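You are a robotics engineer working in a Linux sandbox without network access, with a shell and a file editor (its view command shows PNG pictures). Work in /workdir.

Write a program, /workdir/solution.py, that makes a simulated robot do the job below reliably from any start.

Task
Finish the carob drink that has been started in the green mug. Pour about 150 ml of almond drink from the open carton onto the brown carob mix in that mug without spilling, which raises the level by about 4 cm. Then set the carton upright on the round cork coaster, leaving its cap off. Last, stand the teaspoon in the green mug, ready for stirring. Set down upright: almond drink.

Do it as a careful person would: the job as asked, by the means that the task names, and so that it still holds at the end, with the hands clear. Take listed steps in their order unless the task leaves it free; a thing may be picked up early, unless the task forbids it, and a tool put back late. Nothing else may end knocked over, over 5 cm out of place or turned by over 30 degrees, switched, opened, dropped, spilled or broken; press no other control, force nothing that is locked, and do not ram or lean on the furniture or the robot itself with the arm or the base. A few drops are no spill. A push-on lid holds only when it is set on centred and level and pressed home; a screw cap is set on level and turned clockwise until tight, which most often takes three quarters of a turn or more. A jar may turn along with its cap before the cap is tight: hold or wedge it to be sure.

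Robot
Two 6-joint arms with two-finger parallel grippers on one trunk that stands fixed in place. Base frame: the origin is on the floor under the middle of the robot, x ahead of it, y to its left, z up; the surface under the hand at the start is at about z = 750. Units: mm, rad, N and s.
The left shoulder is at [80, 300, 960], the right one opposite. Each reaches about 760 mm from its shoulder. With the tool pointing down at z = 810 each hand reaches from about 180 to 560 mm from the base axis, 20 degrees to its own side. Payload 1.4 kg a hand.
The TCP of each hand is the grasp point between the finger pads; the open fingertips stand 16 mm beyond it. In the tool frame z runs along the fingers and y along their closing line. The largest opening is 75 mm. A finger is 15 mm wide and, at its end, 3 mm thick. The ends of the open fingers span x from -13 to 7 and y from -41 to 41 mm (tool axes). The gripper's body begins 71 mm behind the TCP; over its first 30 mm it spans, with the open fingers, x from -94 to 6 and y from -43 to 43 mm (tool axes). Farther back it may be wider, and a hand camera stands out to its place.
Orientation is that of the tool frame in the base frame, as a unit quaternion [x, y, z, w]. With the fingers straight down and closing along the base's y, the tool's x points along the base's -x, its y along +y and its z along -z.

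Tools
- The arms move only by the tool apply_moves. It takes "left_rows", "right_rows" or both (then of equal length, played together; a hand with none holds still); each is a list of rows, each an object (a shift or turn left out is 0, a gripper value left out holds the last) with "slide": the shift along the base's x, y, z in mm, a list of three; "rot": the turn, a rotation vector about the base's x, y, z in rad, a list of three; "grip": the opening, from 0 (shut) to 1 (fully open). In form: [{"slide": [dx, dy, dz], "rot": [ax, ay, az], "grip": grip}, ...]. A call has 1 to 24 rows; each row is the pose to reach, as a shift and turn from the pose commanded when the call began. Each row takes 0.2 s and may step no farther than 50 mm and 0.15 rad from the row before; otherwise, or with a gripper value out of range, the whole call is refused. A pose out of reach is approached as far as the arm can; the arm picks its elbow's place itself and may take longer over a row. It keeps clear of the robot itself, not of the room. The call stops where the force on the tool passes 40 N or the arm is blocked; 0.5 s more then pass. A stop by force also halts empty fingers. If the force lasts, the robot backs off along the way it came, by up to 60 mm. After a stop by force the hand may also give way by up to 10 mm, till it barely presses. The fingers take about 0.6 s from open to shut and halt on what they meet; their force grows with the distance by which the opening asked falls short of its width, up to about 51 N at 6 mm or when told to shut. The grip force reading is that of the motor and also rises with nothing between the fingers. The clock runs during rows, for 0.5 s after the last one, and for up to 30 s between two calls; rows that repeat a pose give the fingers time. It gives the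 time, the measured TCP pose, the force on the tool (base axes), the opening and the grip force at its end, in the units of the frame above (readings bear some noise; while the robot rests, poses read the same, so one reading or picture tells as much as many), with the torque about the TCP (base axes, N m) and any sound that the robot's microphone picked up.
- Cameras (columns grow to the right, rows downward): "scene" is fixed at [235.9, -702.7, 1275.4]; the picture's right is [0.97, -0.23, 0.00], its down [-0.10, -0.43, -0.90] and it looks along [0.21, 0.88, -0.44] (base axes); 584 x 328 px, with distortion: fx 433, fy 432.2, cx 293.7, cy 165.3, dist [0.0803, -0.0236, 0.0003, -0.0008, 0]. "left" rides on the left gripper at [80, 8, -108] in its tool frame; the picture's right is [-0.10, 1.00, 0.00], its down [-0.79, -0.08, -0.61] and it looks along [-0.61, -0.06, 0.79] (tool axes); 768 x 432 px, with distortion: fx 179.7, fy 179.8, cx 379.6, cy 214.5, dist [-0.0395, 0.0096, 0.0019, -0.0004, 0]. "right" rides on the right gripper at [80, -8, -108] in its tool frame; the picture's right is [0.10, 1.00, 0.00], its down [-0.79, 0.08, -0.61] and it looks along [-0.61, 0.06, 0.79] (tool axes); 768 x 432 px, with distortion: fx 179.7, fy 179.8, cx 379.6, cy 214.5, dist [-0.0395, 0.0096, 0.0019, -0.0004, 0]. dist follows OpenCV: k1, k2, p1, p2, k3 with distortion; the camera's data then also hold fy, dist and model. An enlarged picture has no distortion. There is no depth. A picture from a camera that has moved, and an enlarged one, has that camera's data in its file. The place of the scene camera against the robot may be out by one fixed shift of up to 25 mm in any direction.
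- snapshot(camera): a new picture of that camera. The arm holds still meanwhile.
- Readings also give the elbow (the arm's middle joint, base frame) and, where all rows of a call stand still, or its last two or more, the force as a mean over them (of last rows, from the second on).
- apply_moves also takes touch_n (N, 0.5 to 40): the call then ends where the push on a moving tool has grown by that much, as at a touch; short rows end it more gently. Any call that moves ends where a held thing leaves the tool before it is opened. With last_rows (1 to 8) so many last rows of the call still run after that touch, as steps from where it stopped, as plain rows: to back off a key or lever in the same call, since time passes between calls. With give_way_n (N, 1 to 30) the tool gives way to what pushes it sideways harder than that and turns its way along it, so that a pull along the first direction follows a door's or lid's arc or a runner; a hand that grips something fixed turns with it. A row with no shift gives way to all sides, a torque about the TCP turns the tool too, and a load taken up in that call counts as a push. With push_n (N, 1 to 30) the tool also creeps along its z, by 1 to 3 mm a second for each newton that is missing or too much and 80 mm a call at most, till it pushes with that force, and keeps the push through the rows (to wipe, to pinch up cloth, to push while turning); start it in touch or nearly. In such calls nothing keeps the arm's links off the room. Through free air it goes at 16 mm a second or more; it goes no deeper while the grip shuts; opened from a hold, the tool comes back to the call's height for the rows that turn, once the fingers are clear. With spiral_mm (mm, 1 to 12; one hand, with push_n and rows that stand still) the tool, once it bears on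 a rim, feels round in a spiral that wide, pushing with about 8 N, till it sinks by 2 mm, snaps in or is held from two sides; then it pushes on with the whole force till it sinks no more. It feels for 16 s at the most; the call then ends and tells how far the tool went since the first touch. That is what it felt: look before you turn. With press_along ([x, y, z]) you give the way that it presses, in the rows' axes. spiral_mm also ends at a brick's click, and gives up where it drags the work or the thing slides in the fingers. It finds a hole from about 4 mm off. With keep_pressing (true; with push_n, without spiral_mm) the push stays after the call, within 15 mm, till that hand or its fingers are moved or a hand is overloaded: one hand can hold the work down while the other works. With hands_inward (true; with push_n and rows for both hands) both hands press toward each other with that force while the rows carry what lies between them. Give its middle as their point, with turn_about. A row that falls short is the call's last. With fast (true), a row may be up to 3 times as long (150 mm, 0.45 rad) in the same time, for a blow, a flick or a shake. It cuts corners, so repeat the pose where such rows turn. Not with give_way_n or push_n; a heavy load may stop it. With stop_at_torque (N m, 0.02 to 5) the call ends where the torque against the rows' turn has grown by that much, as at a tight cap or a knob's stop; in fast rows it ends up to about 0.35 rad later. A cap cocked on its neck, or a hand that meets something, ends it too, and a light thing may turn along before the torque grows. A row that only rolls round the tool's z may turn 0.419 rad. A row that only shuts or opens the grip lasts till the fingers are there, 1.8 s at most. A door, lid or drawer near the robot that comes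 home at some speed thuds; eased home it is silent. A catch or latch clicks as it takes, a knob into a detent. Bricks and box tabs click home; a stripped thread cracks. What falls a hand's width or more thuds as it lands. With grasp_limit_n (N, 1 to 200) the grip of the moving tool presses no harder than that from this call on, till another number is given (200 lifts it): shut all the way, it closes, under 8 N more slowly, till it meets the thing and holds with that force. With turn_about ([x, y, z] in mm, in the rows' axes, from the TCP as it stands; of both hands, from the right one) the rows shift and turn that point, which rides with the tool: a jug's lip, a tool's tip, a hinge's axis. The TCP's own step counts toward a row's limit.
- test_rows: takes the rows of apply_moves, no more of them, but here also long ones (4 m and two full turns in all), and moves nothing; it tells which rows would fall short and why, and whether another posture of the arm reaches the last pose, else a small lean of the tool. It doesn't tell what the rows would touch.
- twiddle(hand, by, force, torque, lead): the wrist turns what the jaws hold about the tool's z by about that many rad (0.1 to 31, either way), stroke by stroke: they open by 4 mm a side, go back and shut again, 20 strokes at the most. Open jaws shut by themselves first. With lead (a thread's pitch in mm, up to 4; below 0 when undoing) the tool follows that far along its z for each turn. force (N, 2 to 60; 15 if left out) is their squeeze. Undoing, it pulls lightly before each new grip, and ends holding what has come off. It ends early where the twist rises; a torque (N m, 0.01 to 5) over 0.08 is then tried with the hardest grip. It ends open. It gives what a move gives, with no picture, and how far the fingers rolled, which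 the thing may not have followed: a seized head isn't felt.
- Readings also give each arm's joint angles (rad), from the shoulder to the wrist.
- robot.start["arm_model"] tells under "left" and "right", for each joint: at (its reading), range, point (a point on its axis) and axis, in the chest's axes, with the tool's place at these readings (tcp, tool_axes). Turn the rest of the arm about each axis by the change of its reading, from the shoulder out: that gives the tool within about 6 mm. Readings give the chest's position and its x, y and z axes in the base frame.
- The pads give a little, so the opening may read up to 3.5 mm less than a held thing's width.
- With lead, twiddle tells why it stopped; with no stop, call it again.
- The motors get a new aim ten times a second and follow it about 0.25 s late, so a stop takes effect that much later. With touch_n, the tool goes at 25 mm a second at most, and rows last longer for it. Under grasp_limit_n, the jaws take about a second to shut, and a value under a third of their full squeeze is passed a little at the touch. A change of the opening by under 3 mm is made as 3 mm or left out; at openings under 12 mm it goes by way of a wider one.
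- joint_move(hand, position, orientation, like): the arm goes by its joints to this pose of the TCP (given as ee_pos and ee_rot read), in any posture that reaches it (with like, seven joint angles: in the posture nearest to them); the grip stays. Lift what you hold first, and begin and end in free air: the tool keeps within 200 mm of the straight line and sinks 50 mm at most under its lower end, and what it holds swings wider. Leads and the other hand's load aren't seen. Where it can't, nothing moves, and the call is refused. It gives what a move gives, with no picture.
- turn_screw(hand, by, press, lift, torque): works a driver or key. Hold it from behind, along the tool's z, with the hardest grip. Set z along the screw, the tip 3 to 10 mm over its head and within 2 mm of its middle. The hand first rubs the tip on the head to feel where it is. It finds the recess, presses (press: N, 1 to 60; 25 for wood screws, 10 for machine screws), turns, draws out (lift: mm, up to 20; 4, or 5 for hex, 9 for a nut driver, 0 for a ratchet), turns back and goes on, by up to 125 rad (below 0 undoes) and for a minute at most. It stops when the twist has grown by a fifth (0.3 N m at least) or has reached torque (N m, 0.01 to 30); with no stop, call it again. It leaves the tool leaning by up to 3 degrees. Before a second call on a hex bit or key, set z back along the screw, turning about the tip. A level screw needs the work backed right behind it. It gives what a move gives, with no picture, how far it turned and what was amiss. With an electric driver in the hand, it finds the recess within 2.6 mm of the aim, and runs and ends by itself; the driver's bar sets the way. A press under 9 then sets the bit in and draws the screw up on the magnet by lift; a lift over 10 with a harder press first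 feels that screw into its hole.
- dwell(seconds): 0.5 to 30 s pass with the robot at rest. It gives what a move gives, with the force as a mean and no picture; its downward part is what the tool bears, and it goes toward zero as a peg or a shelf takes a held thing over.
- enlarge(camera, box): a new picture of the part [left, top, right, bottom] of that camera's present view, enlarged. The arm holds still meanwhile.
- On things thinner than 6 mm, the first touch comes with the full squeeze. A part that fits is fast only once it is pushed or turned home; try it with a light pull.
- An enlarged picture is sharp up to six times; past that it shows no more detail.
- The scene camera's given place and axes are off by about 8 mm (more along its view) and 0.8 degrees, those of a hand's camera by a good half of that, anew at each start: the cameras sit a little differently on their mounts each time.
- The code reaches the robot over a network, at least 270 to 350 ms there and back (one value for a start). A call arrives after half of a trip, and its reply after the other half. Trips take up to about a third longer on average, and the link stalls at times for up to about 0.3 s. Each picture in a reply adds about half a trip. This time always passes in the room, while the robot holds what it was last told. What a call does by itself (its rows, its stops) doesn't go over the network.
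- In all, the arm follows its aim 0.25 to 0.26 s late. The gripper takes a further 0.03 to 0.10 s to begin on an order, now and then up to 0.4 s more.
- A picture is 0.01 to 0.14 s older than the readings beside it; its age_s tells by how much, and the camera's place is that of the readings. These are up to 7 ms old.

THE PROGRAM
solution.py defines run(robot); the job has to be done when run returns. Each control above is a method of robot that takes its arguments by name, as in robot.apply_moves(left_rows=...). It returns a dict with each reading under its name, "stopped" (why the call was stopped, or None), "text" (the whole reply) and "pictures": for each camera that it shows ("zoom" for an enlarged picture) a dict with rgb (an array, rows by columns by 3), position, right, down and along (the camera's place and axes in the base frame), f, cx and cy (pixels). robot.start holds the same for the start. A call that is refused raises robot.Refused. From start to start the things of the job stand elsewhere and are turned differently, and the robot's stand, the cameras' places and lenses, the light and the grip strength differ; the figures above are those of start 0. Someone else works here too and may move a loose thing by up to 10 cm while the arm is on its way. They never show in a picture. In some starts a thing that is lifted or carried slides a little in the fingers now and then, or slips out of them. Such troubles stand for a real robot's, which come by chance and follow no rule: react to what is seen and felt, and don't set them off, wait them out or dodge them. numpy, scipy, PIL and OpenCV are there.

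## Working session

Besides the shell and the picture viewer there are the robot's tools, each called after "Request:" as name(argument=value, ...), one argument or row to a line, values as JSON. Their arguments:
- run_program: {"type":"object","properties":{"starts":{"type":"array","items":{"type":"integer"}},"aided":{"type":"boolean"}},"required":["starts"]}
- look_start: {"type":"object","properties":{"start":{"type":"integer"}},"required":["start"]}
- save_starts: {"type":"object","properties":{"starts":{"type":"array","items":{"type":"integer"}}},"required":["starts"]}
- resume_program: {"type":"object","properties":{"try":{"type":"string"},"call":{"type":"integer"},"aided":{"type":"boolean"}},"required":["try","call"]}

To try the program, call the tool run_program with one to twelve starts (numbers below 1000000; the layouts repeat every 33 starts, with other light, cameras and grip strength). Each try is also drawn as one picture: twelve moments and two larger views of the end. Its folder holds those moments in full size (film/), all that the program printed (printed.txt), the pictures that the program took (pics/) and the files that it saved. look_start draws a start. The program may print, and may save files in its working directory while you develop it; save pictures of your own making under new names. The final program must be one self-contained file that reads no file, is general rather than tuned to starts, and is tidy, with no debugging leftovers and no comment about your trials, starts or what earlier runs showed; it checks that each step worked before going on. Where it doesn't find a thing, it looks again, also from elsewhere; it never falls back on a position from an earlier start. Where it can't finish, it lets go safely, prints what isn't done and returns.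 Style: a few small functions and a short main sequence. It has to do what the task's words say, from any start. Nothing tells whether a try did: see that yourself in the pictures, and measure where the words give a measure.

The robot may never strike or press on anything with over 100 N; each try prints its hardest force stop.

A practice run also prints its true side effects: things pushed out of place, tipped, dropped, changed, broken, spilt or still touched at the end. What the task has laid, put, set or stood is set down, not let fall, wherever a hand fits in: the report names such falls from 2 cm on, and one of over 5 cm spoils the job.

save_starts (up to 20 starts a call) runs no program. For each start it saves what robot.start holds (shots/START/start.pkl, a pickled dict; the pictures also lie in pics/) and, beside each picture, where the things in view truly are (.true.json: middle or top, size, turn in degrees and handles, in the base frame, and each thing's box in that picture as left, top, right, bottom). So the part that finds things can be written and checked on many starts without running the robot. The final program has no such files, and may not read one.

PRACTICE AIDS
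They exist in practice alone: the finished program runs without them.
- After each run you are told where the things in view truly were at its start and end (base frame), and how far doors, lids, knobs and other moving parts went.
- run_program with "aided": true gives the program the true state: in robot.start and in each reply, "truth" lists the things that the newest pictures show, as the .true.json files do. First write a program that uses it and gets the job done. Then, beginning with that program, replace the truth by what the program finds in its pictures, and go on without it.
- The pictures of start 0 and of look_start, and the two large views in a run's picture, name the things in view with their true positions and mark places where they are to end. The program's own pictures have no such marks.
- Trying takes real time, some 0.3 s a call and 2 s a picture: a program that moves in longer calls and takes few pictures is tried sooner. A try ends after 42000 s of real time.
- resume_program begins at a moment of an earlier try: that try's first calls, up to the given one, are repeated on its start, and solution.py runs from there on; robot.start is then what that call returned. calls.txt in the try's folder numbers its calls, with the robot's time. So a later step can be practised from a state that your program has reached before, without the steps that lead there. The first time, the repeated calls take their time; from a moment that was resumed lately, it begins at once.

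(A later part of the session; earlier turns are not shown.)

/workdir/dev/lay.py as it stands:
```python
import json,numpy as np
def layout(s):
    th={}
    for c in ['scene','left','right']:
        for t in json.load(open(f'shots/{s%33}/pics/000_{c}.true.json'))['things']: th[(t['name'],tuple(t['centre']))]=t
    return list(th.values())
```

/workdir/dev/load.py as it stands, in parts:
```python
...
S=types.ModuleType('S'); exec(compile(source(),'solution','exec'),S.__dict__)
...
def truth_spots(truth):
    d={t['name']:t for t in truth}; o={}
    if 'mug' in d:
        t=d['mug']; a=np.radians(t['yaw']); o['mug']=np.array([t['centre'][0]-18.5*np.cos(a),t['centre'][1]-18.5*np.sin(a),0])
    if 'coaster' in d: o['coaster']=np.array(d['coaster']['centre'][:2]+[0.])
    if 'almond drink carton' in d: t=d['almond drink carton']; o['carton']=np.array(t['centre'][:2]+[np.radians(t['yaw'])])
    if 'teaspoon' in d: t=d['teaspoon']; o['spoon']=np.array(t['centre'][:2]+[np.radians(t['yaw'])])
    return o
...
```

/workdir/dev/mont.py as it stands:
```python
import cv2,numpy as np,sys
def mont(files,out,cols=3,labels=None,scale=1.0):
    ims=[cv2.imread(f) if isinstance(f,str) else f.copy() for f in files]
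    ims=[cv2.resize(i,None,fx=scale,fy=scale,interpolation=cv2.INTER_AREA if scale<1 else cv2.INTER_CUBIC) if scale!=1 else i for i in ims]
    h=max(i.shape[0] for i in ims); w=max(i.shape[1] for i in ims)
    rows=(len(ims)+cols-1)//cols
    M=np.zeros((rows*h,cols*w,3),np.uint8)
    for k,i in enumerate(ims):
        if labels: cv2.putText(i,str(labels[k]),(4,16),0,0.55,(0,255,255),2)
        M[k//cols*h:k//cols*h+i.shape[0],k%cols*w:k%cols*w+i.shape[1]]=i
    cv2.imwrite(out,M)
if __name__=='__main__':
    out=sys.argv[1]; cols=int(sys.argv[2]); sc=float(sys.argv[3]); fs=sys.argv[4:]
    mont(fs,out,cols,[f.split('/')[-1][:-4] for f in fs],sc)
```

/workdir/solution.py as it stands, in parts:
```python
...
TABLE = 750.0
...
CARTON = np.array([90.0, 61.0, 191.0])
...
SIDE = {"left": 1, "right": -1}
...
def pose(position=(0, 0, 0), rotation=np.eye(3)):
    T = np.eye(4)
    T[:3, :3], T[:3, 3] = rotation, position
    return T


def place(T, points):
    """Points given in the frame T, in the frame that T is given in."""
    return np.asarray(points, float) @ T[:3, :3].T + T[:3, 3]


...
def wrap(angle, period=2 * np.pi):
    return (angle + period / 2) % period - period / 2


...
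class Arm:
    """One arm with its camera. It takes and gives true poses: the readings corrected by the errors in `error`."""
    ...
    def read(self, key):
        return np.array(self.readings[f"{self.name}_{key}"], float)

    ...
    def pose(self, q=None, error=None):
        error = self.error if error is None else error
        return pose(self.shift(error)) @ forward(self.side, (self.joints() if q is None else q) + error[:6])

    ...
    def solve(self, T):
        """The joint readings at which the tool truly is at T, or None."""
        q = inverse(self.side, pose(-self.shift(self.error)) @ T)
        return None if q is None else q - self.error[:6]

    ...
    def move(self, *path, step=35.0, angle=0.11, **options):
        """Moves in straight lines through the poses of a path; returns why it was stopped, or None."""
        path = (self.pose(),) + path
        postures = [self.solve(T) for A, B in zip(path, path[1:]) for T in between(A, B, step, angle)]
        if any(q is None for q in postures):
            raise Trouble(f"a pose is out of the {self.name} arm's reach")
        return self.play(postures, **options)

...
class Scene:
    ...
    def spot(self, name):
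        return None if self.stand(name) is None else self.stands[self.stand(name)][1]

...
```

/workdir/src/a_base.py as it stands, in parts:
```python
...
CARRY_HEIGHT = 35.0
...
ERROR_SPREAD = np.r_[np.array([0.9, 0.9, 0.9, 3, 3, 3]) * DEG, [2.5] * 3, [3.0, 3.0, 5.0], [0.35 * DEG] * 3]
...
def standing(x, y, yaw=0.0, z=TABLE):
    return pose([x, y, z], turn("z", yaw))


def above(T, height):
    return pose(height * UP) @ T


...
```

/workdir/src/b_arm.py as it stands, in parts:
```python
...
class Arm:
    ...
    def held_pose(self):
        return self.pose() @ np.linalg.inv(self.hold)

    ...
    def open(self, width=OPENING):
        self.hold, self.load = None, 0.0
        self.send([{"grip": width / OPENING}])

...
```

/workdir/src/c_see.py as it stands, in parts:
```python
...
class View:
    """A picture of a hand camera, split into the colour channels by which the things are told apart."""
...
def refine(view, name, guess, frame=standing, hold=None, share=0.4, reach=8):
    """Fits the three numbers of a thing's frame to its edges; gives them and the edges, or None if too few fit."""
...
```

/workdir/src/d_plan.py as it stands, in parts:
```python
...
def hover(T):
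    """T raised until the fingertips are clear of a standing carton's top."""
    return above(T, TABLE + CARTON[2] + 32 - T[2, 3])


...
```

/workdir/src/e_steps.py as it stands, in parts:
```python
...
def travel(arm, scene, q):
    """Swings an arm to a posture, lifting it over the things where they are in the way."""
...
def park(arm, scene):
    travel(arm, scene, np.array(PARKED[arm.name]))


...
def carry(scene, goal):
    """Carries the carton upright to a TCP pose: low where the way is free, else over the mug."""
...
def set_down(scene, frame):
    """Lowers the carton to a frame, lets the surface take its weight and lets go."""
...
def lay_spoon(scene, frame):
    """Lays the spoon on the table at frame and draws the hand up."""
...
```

```bash
cd /workdir; cat > src/f_main.py <<'E'
# ---------------------------------------------------------------- the job

def let_go(scene):
    """Puts back what the hands hold, opens them and takes them out of the way."""
    left, right = scene.arms
    if left.hold is not None:
        carry(scene, above(left.taken_at @ left.hold, CARRY_HEIGHT))
        set_down(scene, left.taken_at)
    if right.hold is not None:
        travel(right, scene, right.solve(above(right.taken_at @ right.hold, 120)))
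        lay_spoon(scene, right.taken_at)
    for arm in scene.arms:
        if arm.pose()[2, 3] < TABLE + CARTON[2] + 25:
            arm.open()
            arm.move(hover(arm.pose()), step=25)
        park(arm, scene)


def attempt(robot, scene, step, tries=4):
    """Does a step, starting it afresh with empty hands after a trouble; tells whether it got done."""
    for _ in range(tries):
        for action in (step, let_go):
            try:
                action(scene)
                if action is step:
                    return True
            except (Trouble, robot.Refused) as trouble:
                print(f"{action.__name__}: {trouble}")
    return False


STEPS = {"finding the things": survey, "pouring the almond drink": pour_drink,
         "setting the carton on the coaster": set_carton_on_coaster, "standing the spoon in the mug": stand_spoon}


def run(robot):
    scene = Scene(robot)
    for done, step in enumerate(STEPS.values()):
        if not attempt(robot, scene, step):
            print("Not done:", ", ".join(list(STEPS)[done:]))
            return
    print("Done: the drink is poured, the carton is on the coaster and the spoon stands in the mug.")
E
cat > dev/harness.py <<'E'

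import pickle, os, traceback
np.set_printoptions(precision=0, suppress=True, linewidth=200)
NAMES = {'carton': 'almond drink carton', 'mug': 'mug', 'coaster': 'coaster', 'spoon': 'teaspoon'}
REC = None
def say(*a, key=False):
    line = ' '.join([f'[{REC.n()}]'] + [str(x) for x in a]); REC.lines.append(line)
    if key: print(line[:260])
class Rec:
    def __init__(s, robot, base=0):
        s._r = robot; s.start = robot.start; s.Refused = robot.Refused; s.log = [('start', {}, robot.start)]; s.truth = {}; s._t(robot.start); s.base = base; s.lines = []; s.states = {}; s.scene = None; s.marks = {}
    def n(s): return s.base + len(s.log) - 1
    def _t(s, r):
        for t in r.get('truth') or []: s.truth[t['name']] = t
    def __getattr__(s, n):
        def f(**kw):
            if s.scene: s.marks[s.n() + 1] = dict(spots=dict(s.scene.spots), arms={a.name: dict(error=a.error, hold=a.hold, load=a.load) for a in s.scene.arms})
            r = getattr(s._r, n)(**kw); s.log.append((n, kw, r)); s._t(r)
            if r.get('stopped'): say('!! stopped', r['stopped'], key=True)
            for k in r:
                if 'reach' in k or 'short' in k or 'sound' in k or 'hear' in k: say('!!', k, r[k], key=True)
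            return r
        return f
    def save(s):
        pickle.dump(s.log, open('log.pkl', 'wb')); pickle.dump((s.states, s.marks, s.base), open('states.pkl', 'wb')); open('trace.txt', 'w').write('\n'.join(s.lines) + '\n')
def true_spot(name):
    t = REC.truth.get(NAMES[name])
    if t is None: return None
    a = np.radians(t['yaw']); c = np.array(t['centre'][:2])
    return np.r_[c - (18.5 * np.array([np.cos(a), np.sin(a)]) if name == 'mug' else 0), a]
def versus(name, spot):
    t = true_spot(name)
    if t is None or spot is None: return ''
    return f'err {(spot - t)[:2]}' + (f' {np.degrees(wrap(spot[2] - t[2], np.pi if name == "carton" else 2 * np.pi)):.0f}deg' if name in ('carton', 'spoon') else '')
def held(arm, name):
    t = REC.truth.get(NAMES[name])
    if arm.hold is None: return ''
    E = arm.held_pose(); o = f'tilt {np.degrees(np.arccos(E[2, 2])):.1f} load {arm.load:.1f} w {arm.read("grip_width"):.1f}'
    if t is None: return o
    d = t['centre'] - place(E, [0, 0, 101.5 if name == 'carton' else 7])
    return o + f' | true-est own {d @ E[:3, :3]} tilt {t["tilt"]}'
def snapshot_state(scene):
    return dict(spots=dict(scene.spots), rest={k: v for k, v in scene.__dict__.items() if k not in ('left', 'right', 'arms', 'spots')}, arms={a.name: {k: v for k, v in a.__dict__.items() if k not in ('robot', 'readings')} for a in scene.arms})
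def traced(name, after=None, key=False, state=False):
    f = globals()[name]
    def g(*a, **k):
        if state: REC.states[REC.n()] = pickle.dumps(snapshot_state(REC.scene)); say('>', name, f't={REC.log[-1][2].get("clock", "")}')
        try: r = f(*a, **k)
        except Trouble as e: say(name, 'raised', e); raise
        if after: say(name, after(r, *a, **k), key=key)
        return r
    g.__name__ = name; globals()[name] = g
    for k, v in STEPS.items():
        if v is f: STEPS[k] = g
exec(open('/workdir/dev/traces.py').read())
_Scene = Scene
class Scene(_Scene):
    def __init__(s, robot):
        _Scene.__init__(s, robot); REC.scene = s
_run = run
def run(robot):
    global REC
    REC = Rec(robot)
    try:
        if robot.start['clock'] > 1:
            name, call, *code = open('/workdir/dev/resume.txt').read().split(None, 2); REC.base = int(call)
            st = pickle.loads(pickle.load(open(f'/workdir/runs/{name}/states.pkl', 'rb'))[0][int(call)])
            scene = _Scene.__new__(Scene); scene.__dict__.update(st['rest']); scene.spots = st['spots']; scene.arms = []
            for n in SIDE:
                a = Arm.__new__(Arm); a.__dict__.update(st['arms'][n]); a.robot, a.readings = REC, dict(robot.start); scene.arms.append(a)
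            scene.left, scene.right = scene.arms; REC.scene = scene
            exec(code[0], globals(), dict(scene=scene, robot=REC))
        else: _run(REC)
    except Exception: print(traceback.format_exc()[-1200:])
    finally: REC.save()
E
cat > dev/traces.py <<'E'
for n in ('pour_drink', 'set_carton_on_coaster', 'stand_spoon', 'take_carton', 'take_spoon', 'let_go'): traced(n, state=True)
traced('survey', lambda r, sc: [(n, versus(n, s)) for n, s in sc.spots.items()] + [a.tips is not None for a in sc.arms], state=True)
traced('sight', lambda r, arm, sc, name, *a: f'{arm.name} {name} ' + (f'{sc.spots[name][:2]} {versus(name, sc.spots[name])}' if r else 'NONE'))
traced('grasp_carton', lambda r, sc, f, g: f'{r} pitch {np.degrees(np.arcsin(-g[2, 2])):.0f} ' + (f'hold-grip {(sc.left.hold - g)[:3, 3]} w {sc.left.held_width}' if r else ''))
traced('watch_mug', lambda r, sc: f'level {r and round(r, 1)} t={sc.left.readings["clock"]} {versus("mug", sc.spots["mug"])} {held(sc.left, "carton")}')
traced('carry', lambda r, sc, g: f'off {(sc.left.pose() - g)[:3, 3]} {held(sc.left, "carton")}')
traced('set_down', lambda r, sc, f: f'{sc.spots["carton"][:2]} aim {f[:2, 3]}')
traced('touch_down', lambda r, arm, T: f'off {(arm.pose() - T)[:3, 3]}')
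traced('grasp_spoon', lambda r, sc, f, g: f'{r} z {g[:3, 2] * 100} w {sc.right.held_width}')
traced('lay_spoon', lambda r, sc, f: f'{sc.spots["spoon"][:2]}')
E
cat > dev/mk.sh <<'E'
#!/bin/bash
cd /workdir; cat src/[a-y]_*.py dev/harness.py > solution.py; python3 -m py_compile solution.py && echo built
E
dev/mk.sh
```

```text
built
```

Request:
run_program(
  starts=[27],
  aided=true,
)

```text
start 27: the program ran to its end; ended at 235 s after 168 calls; force stops 0; side effects: none; picture: runs/012_start27/film.png
truly, at the start (base frame, mm): almond drink carton middle [476.0, 183.0, 851.0], turned -10.0 degrees; mug middle [503.0, 33.0, 797.0], turned 102.0 degrees; coaster middle [609.0, 192.0, 753.0], turned 27.0 degrees; teaspoon middle [526.0, -219.0, 757.0], turned 7.0 degrees; lid middle [400.0, 370.0, 755.0], turned -90.0 degrees; kitchen scale tare button middle [522.0, 491.0, 769.0], slid to -0.0 (shut 0.0, open 2.0); lid middle [724.0, 325.0, 849.0], turned -75.0 degrees; napkin middle [611.0, -526.0, 752.0], its own corners [[539.0, -441.0, 751.0], [536.0, -453.0, 752.0], [544.0, -450.0, 753.0], [546.0, -449.0, 755.0]], 27% lying open; carob jar middle [724.0, 325.0, 801.0], turned -75.0 degrees; small dish middle [724.0, -295.0, 763.0], turned -90.0 degrees; kitchen scale middle [605.0, 550.0, 759.0], turned -87.0 degrees; small dish middle [764.0, 90.0, 763.0], turned -90.0 degrees
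truly, at the end (base frame, mm): almond drink carton middle [600.0, 195.0, 857.0], turned -14.0 degrees; mug middle [503.0, 33.0, 797.0], turned 102.0 degrees; coaster middle [609.0, 192.0, 753.0], turned 27.0 degrees; teaspoon middle [526.0, -219.0, 757.0], turned 7.0 degrees; lid middle [400.0, 370.0, 755.0], turned -90.0 degrees; kitchen scale tare button middle [522.0, 491.0, 769.0], slid to -0.0 (shut 0.0, open 2.0)
truly, parts that move: kitchen scale tare button slides from 0 (shut) to 2 (open) mm: -0 at the start, -0 to -0 on the way, -0 at the end; syrup bottle flip lid turns from 0 (shut) to 150 (open) degrees: -0 at the start, -0 to -0 on the way, -0 at the end
stand_spoon: no way was found to grip the spoon
stand_spoon: no way was found to grip the spoon
stand_spoon: the right camera finds no place to look from
stand_spoon: the right camera finds no place to look from
Not done: standing the spoon in the mug
```

```bash
cd /workdir; cat runs/012_start27/trace.txt | cut -c1-170
```

```text
[0] > survey t=0.0
[25] survey [('coaster', 'err [1. 0.]'), ('mug', 'err [1. 1.]'), ('carton', 'err [4. 1.] -0deg'), True, True]
[25] > pour_drink t=48.4
[25] > take_carton t=48.4
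[28] sight left carton [479. 185.] err [3. 2.] -0deg
[35] grasp_carton False pitch 18 
[37] sight left carton [480. 185.] err [4. 2.] -0deg
[44] grasp_carton True pitch 18 hold-grip [ 6. -0. 15.] w 60.1
[47] sight right mug NONE
[49] sight right mug [509.  13.] err [ 2. -2.]
[51] watch_mug level 24.2 t=89.2 err [-2. -2.] tilt 1.4 load 9.9 w 59.8 | true-est own [-12.  -2.  -3.] tilt 0
[52] carry off [-2.  0.  7.] tilt 3.5 load 9.1 w 59.4 | true-est own [-10.  -3.  -4.] tilt 4
[53] watch_mug level 23.3 t=100.2 err [-2. -2.] tilt 3.5 load 9.1 w 59.4 | true-est own [-10.  -3.  -4.] tilt 4
[55] watch_mug level 23.3 t=104.7 err [-2. -2.] tilt 44.3 load 9.1 w 59.4 | true-est own [-10.  -7.  -0.] tilt 45
[57] watch_mug level 23.6 t=106.2 err [-2. -2.] tilt 48.6 load 8.6 w 59.4 | true-est own [-10.  -6.   3.] tilt 50
[59] watch_mug level 24.5 t=107.6 err [-2. -2.] tilt 51.2 load 8.7 w 59.4 | true-est own [-10.  -7.   3.] tilt 52
[61] watch_mug level 23.8 t=109.1 err [-2. -2.] tilt 52.4 load 8.9 w 59.0 | true-est own [-10.  -6.   2.] tilt 53
[63] watch_mug level 23.3 t=110.6 err [-2. -2.] tilt 55.2 load 9.0 w 59.0 | true-est own [-9. -5.  3.] tilt 56
[65] watch_mug level 24.0 t=112.0 err [-2. -2.] tilt 57.8 load 9.9 w 59.0 | true-est own [-9. -6.  2.] tilt 59
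[67] watch_mug level 24.0 t=113.7 err [-2. -2.] tilt 58.9 load 9.6 w 59.0 | true-est own [-9. -5.  2.] tilt 60
[69] watch_mug level 23.2 t=115.2 err [-2. -2.] tilt 61.6 load 9.3 w 59.0 | true-est own [-10.  -6.   4.] tilt 62
[71] watch_mug level 24.4 t=116.7 err [-2. -2.] tilt 64.1 load 9.4 w 59.0 | true-est own [-9. -6.  4.] tilt 65
[73] watch_mug level 24.7 t=118.1 err [-2. -2.] tilt 65.3 load 9.4 w 59.0 | true-est own [-9. -5.  3.] tilt 66
[75] watch_mug level 23.3 t=119.6 err [-2. -2.] tilt 68.1 load 9.3 w 59.0 | true-est own [-9. -6.  4.] tilt 69
[77] watch_mug level 23.8 t=121.1 err [-2. -2.] tilt 70.8 load 9.8 w 59.0 | true-est own [-9. -6.  5.] tilt 72
[79] watch_mug level 78.4 t=122.6 err [-2. -2.] tilt 73.3 load 9.6 w 59.0 | true-est own [-10.  -6.   5.] tilt 74
[82] sight right mug [505.  13.] err [-2. -2.]
[84] watch_mug level 24.6 t=128.2 err [-2. -3.] tilt 1.3 load 9.1 w 59.0 | true-est own [-10.  -3.  -4.] tilt 1
[85] carry off [1. 2. 2.] tilt 0.3 load 8.9 w 59.0 | true-est own [-11.   0.  -3.] tilt 1
[86] watch_mug level 23.5 t=131.8 err [-2. -3.] tilt 0.3 load 8.9 w 59.0 | true-est own [-11.   0.  -3.] tilt 1
[88] watch_mug level 23.7 t=136.3 err [-2. -3.] tilt 44.2 load 8.7 w 59.0 | true-est own [-10.  -7.   1.] tilt 45
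[90] watch_mug level 24.3 t=137.7 err [-2. -3.] tilt 48.9 load 9.0 w 59.0 | true-est own [-10.  -7.   3.] tilt 50
[92] watch_mug level 24.2 t=139.2 err [-2. -3.] tilt 50.9 load 9.1 w 59.0 | true-est own [-10.  -7.   3.] tilt 52
[94] watch_mug level 23.8 t=140.7 err [-2. -3.] tilt 53.4 load 9.0 w 59.0 | true-est own [-10.  -6.   2.] tilt 54
[96] watch_mug level 24.5 t=142.1 err [-2. -3.] tilt 56.3 load 9.0 w 59.0 | true-est own [-9. -5.  3.] tilt 57
[98] watch_mug level 23.3 t=143.6 err [-2. -3.] tilt 58.3 load 8.8 w 59.0 | true-est own [-9. -6.  3.] tilt 59
[100] watch_mug level 23.8 t=145.1 err [-2. -3.] tilt 61.2 load 9.1 w 59.0 | true-est own [-9. -6.  4.] tilt 62
[102] watch_mug level 23.7 t=146.5 err [-2. -3.] tilt 63.3 load 8.9 w 59.0 | true-est own [-9. -6.  4.] tilt 64
[104] watch_mug level 22.9 t=148.0 err [-2. -4.] tilt 66.3 load 9.4 w 59.0 | true-est own [-10.  -6.   4.] tilt 67
[106] watch_mug level 24.5 t=149.5 err [-2. -4.] tilt 68.4 load 9.4 w 59.0 | true-est own [-9. -5.  4.] tilt 69
[108] watch_mug level 25.0 t=150.9 err [-2. -4.] tilt 69.9 load 9.6 w 59.0 | true-est own [-9. -6.  4.] tilt 71
[110] watch_mug level 24.5 t=152.4 err [-2. -4.] tilt 72.5 load 9.6 w 59.0 | true-est own [-9. -6.  5.] tilt 73
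[112] watch_mug level 25.2 t=153.9 err [-2. -4.] tilt 74.9 load 9.4 w 59.0 | true-est own [-9. -6.  5.] tilt 76
[114] watch_mug level 24.7 t=155.3 err [-3. -4.] tilt 77.5 load 9.5 w 59.0 | true-est own [-9. -5.  5.] tilt 78
[116] watch_mug level 24.2 t=156.8 err [-3. -4.] tilt 79.5 load 9.3 w 59.0 | true-est own [-9. -5.  6.] tilt 80
[118] watch_mug level 25.8 t=158.3 err [-3. -4.] tilt 82.8 load 9.4 w 59.0 | true-est own [-9. -5.  6.] tilt 83
[120] watch_mug level 32.6 t=159.8 err [-3. -4.] tilt 83.4 load 9.3 w 59.0 | true-est own [-9. -6.  6.] tilt 84
[122] watch_mug level 38.2 t=161.2 err [-3. -4.] tilt 83.3 load 8.9 w 59.0 | true-est own [-9. -5.  6.] tilt 84
[124] watch_mug level 42.4 t=162.7 err [-3. -4.] tilt 82.0 load 8.4 w 59.0 | true-est own [-9. -6.  7.] tilt 83
[126] watch_mug level 43.3 t=164.2 err [-3. -4.] tilt 82.1 load 8.2 w 59.0 | true-est own [-9. -5.  6.] tilt 83
[128] watch_mug level 44.0 t=165.6 err [-3. -4.] tilt 82.9 load 8.1 w 59.0 | true-est own [-9. -5.  7.] tilt 84
[130] watch_mug level 48.8 t=167.1 err [-3. -4.] tilt 85.9 load 8.1 w 59.0 | true-est own [-9. -3.  6.] tilt 87
[132] watch_mug level 56.1 t=168.6 err [-3. -4.] tilt 86.6 load 8.0 w 59.0 | true-est own [-9. -4.  7.] tilt 87
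[134] watch_mug level 62.2 t=170.6 err [-3. -4.] tilt 85.7 load 7.6 w 59.0 | true-est own [-9. -5.  8.] tilt 87
[137] sight right mug [504.  10.] err [-3. -5.]
[139] watch_mug level 63.9 t=176.4 err [ 1. -1.] tilt 1.5 load 7.3 w 58.7 | true-est own [-9. -3. -3.] tilt 2
[139] > set_carton_on_coaster t=
[141] sight right coaster [610. 194.] err [1. 2.]
[143] carry off [-2.  3.  5.] tilt 2.5 load 6.8 w 59.0 | true-est own [-13.  -1.  -3.] tilt 2
[148] set_down [612. 193.] aim [610. 194.]
[151] sight left carton [611. 196.] err [11.  1.] -0deg
[152] > stand_spoon t=208.4
[152] > take_spoon t=208.4
[154] sight right spoon [496.  59.] err [-30. 278.] 50deg
[154] take_spoon raised no way was found to grip the spoon
[154] stand_spoon raised no way was found to grip the spoon
[154] > let_go t=
[156] > stand_spoon t=215.1
[156] > take_spoon t=215.1
[158] sight right spoon NONE
[160] sight right spoon [747. 360.] err [221. 580.] 37deg
[160] take_spoon raised no way was found to grip the spoon
[160] stand_spoon raised no way was found to grip the spoon
[160] > let_go t=
[164] > stand_spoon t=229.3
[164] > take_spoon t=229.3
[164] take_spoon raised the right camera finds no place to look from
[164] stand_spoon raised the right camera finds no place to look from
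[164] > let_go t=229.3
[166] > stand_spoon t=231.9
[166] > take_spoon t=231.9
[166] take_spoon raised the right camera finds no place to look from
[166] stand_spoon raised the right camera finds no place to look from
[166] > let_go t=231.9
```

View /workdir/runs/012_start27/film.png

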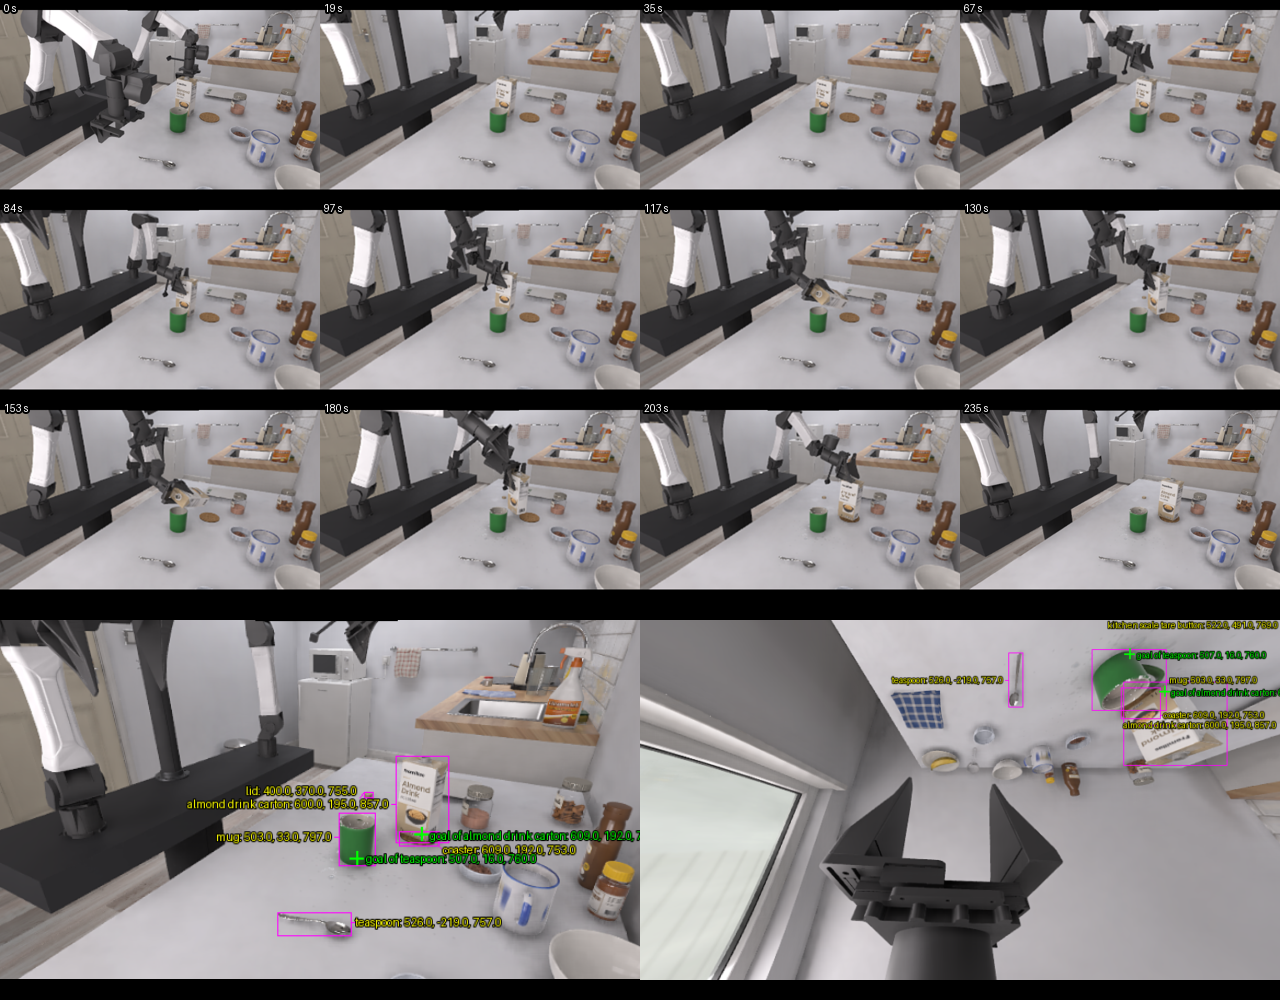

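```bash
cd /workdir; cat >> dev/load.py <<'E'
def views(run,lo=0,hi=10**9):
    import glob
    run=glob.glob(f'/workdir/runs/{run}*')[0]; log=pickle.load(open(run+'/log.pkl','rb')); states,marks,base=pickle.load(open(run+'/states.pkl','rb'))
    st=pickle.loads(states[max(states)]); read=dict(log[0][2]); V={}; P={}; truth={}
    for i,(n,kw,r) in enumerate(log,base):
        read.update({k:v for k,v in r.items() if k!='pictures'})
        for t in r.get('truth') or []: truth[t['name']]=t
        if not lo<=i<=hi or i not in marks: continue
        arms={}
        for h in S.SIDE:
            a=S.Arm.__new__(S.Arm); a.__dict__.update(st['arms'][h]); a.readings=dict(read); a.hold=marks[i]['arms'][h]['hold']; a.load=marks[i]['arms'][h]['load']; arms[h]=a
        P[i]=types.SimpleNamespace(name=n,kw=kw,r=r,arms=arms,spots=marks[i]['spots'],truth=dict(truth),true=truth_spots(truth.values()))
        if n=='enlarge' and kw['camera'] in arms: V[i]=S.View(arms[kw['camera']],r['pictures']['zoom']); V[i].p=P[i]
    return V,P
E
cat > dev/pics.py <<'E'
import sys,glob; sys.path.insert(0,'/workdir/dev')
from mont import mont
run=glob.glob(f'/workdir/runs/{sys.argv[1]}*')[0]; F={int(f.split('/')[-1].split('_')[0]):f for f in sorted(glob.glob(run+'/pics/*_zoom.png'))}
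sel=[]
for part in sys.argv[2].split(','):
    a,*b=part.split('-'); sel+=[i for i in F if int(a)<=i<=int(b[0] if b else a)]
mont([F[i] for i in sel],'/workdir/dev/m.png',int(sys.argv[3]) if len(sys.argv)>3 else 3,sel,float(sys.argv[4]) if len(sys.argv)>4 else 0.6)
E
cat > dev/t.py <<'E'
from load import *
globals().update({k:v for k,v in S.__dict__.items() if not k.startswith('__')})
np.set_printoptions(precision=1,suppress=True,linewidth=200)
V,P=views('012',28,47); C=standing(*P[28].true['carton'])
for i,p in P.items():
    L=p.arms['left']; G=np.linalg.inv(C)@L.pose(); o=''
    if i in V and V[i].arm.name=='left' and 'carton' in p.spots:
        e=np.r_[p.spots['carton'][:2],wrap(p.spots['carton'][2],np.pi)]; r=refine(V[i],'carton',e,hold=[0.5,0.1,60],share=0.15,reach=16); o=r and ((r[0]-p.true['carton'])*[1,1,57],len(r[1]))
    print(i,p.name,G[:3,3],'pitch',np.degrees(np.arcsin(-G[2,2])).round(1),L.read('force'),o,p.truth['almond drink carton']['centre'])
print(P[28].arms['left'].error/ERROR_SPREAD, P[28].arms['left'].error[6:12])
E
python3 dev/t.py; python3 dev/pics.py 012 28-47,79,118,120,134,139,144,154,158,160 4 0.55
```

```text
28 enlarge [-29.5  -1.5 342.5] pitch 62.6 [ 1.7 -1.   1.6] (array([ 2.9,  1.8, -0.1]), 47) [476.0, 183.0, 851.0]
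29 apply_moves [ -1.9   0.8 249. ] pitch 18.2 [ 2.7 -1.4  1.5]  [476.0, 183.0, 851.0]
30 apply_moves [ -9.1   1.4 226.2] pitch 17.4 [ 1.4 -1.3  2.7]  [476.0, 183.0, 851.0]
31 enlarge [ -9.1   1.4 226.2] pitch 17.4 [ 1.4 -1.3  2.7] (array([12.8,  3.5,  4.6]), 24) [476.0, 183.0, 851.0]
32 apply_moves [ -4.    6.7 204.8] pitch 18.9 [-3.8  2.9  1.3]  [476.0, 183.0, 851.0]
33 apply_moves [  7.9   3.7 143.1] pitch 15.9 [-3.5  1.7  5. ]  [477.0, 183.0, 852.0]
34 apply_moves [  7.7   3.8 142.7] pitch 16.0 [-1.2  1.4  4.4]  [477.0, 183.0, 852.0]
35 apply_moves [  6.    5.  229.3] pitch 17.9 [ 1.2  0.1 -4.2]  [476.0, 183.0, 851.0]
36 apply_moves [-27.6  -5.  353.1] pitch 59.9 [-0.2  0.5 -0.3]  [476.0, 183.0, 851.0]
37 enlarge [-27.6  -5.  353.1] pitch 59.9 [-0.2  0.5 -0.3] (array([ 3.9,  2.3, -0. ]), 47) [476.0, 183.0, 851.0]
38 apply_moves [ -5.2   4.4 247.3] pitch 19.1 [ 5.4 -0.9  0.9]  [476.0, 183.0, 851.0]
39 apply_moves [ -9.9   3.3 229.1] pitch 17.4 [-1.3  1.4  3.7]  [476.0, 183.0, 851.0]
40 enlarge [ -9.9   3.3 229.1] pitch 17.4 [-1.3  1.4  3.7] (array([12.6,  2.9,  4.3]), 24) [476.0, 183.0, 851.0]
41 apply_moves [ -3.5   5.1 204.5] pitch 19.0 [-5.9  4.8 -0.2]  [476.0, 183.0, 851.0]
42 apply_moves [  7.7   0.9 141. ] pitch 16.3 [-1.4  1.4  6.5]  [477.0, 183.0, 852.0]
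43 apply_moves [  7.3   2.1 133.5] pitch 14.4 [-0.3  0.1  6. ]  [478.0, 184.0, 852.0]
44 apply_moves [  7.2   3.2 133.7] pitch 14.3 [-2.7  0.9  4.2]  [478.0, 183.0, 851.0]
45 apply_moves [  0.9   4.3 140.3] pitch 16.7 [  2.5   0.1 -12.1]  [469.0, 185.0, 855.0]
46 apply_moves [  5.9   2.8 169.7] pitch 14.1 [ -1.2   0.4 -12.4]  [474.0, 183.0, 884.0]
47 enlarge [  5.9   2.8 169.7] pitch 14.1 [ -1.2   0.4 -12.4]  [474.0, 183.0, 884.0]
[-0.2  0.2  0.8  0.3 -0.2  0.7 -0.1  1.5  1.7  0.3 -1.2  0.  -1.2  0.7 -0.2] [-0.3  3.7  4.2  0.8 -3.5  0.2]
```

View /workdir/dev/m.png

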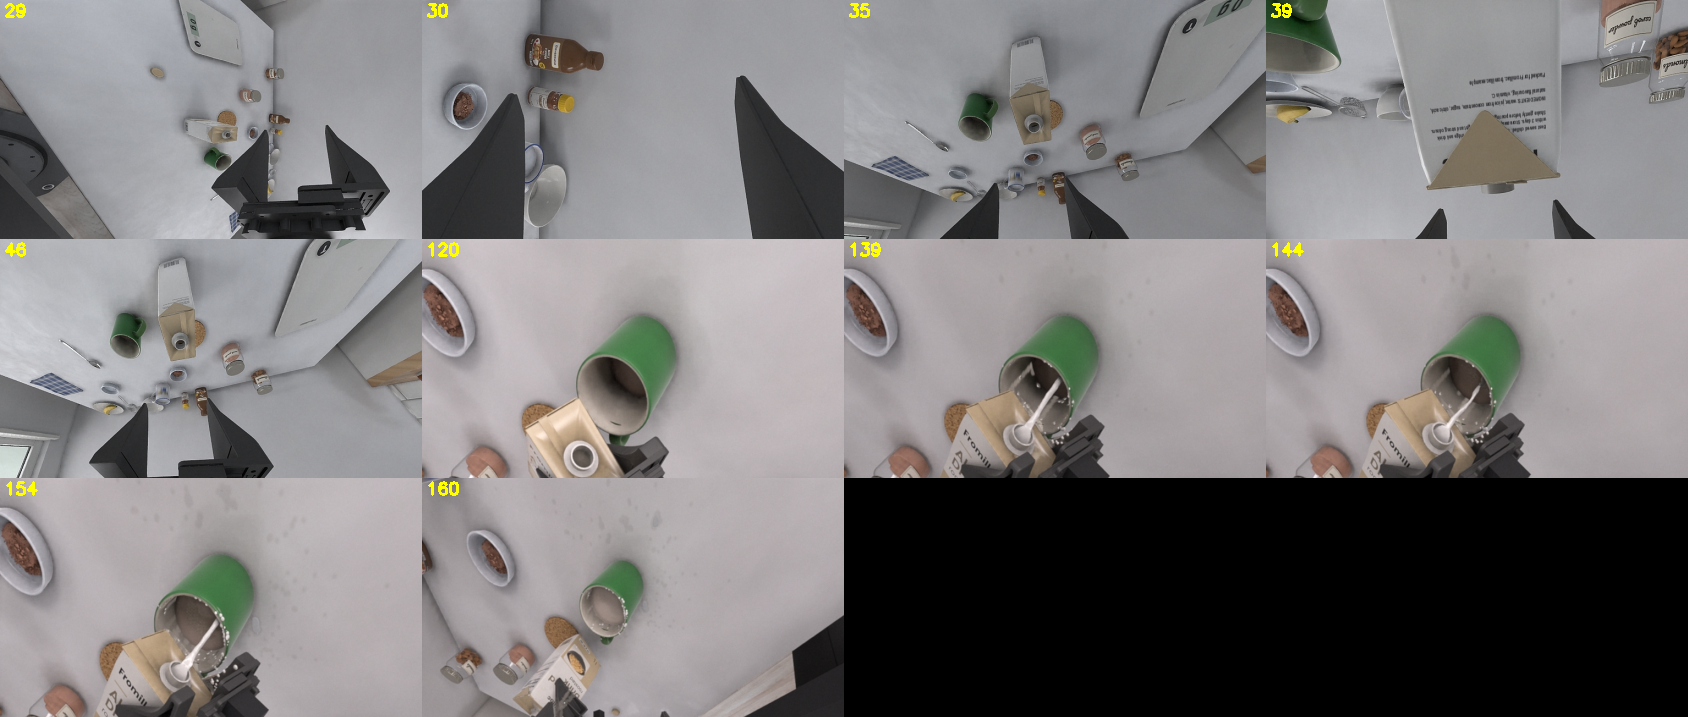

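```bash
cd /workdir; cat > dev/pics.py <<'E'
import sys,glob,pickle; sys.path.insert(0,'/workdir/dev')
from mont import mont
run=glob.glob(f'/workdir/runs/{sys.argv[1]}*')[0]; log=pickle.load(open(run+'/log.pkl','rb')); base=pickle.load(open(run+'/states.pkl','rb'))[2]
F={i:r['pictures']['zoom']['rgb'][...,::-1] for i,(n,kw,r) in enumerate(log,base) if n=='enlarge'}
sel=[]
for part in sys.argv[2].split(','):
    a,*b=part.split('-'); sel+=[i for i in F if int(a)<=i<=int(b[0] if b else a)]
crop=eval(sys.argv[5]) if len(sys.argv)>5 else (0,0,768,435)
mont([F[i][crop[1]:crop[3],crop[0]:crop[2]].copy() for i in sel],'/workdir/dev/m.png',int(sys.argv[3]) if len(sys.argv)>3 else 3,sel,float(sys.argv[4]) if len(sys.argv)>4 else 0.6)
E
python3 dev/pics.py 012 79,114-134 4 1.15 "(200,80,560,435)"
```

```text
(no output)
```

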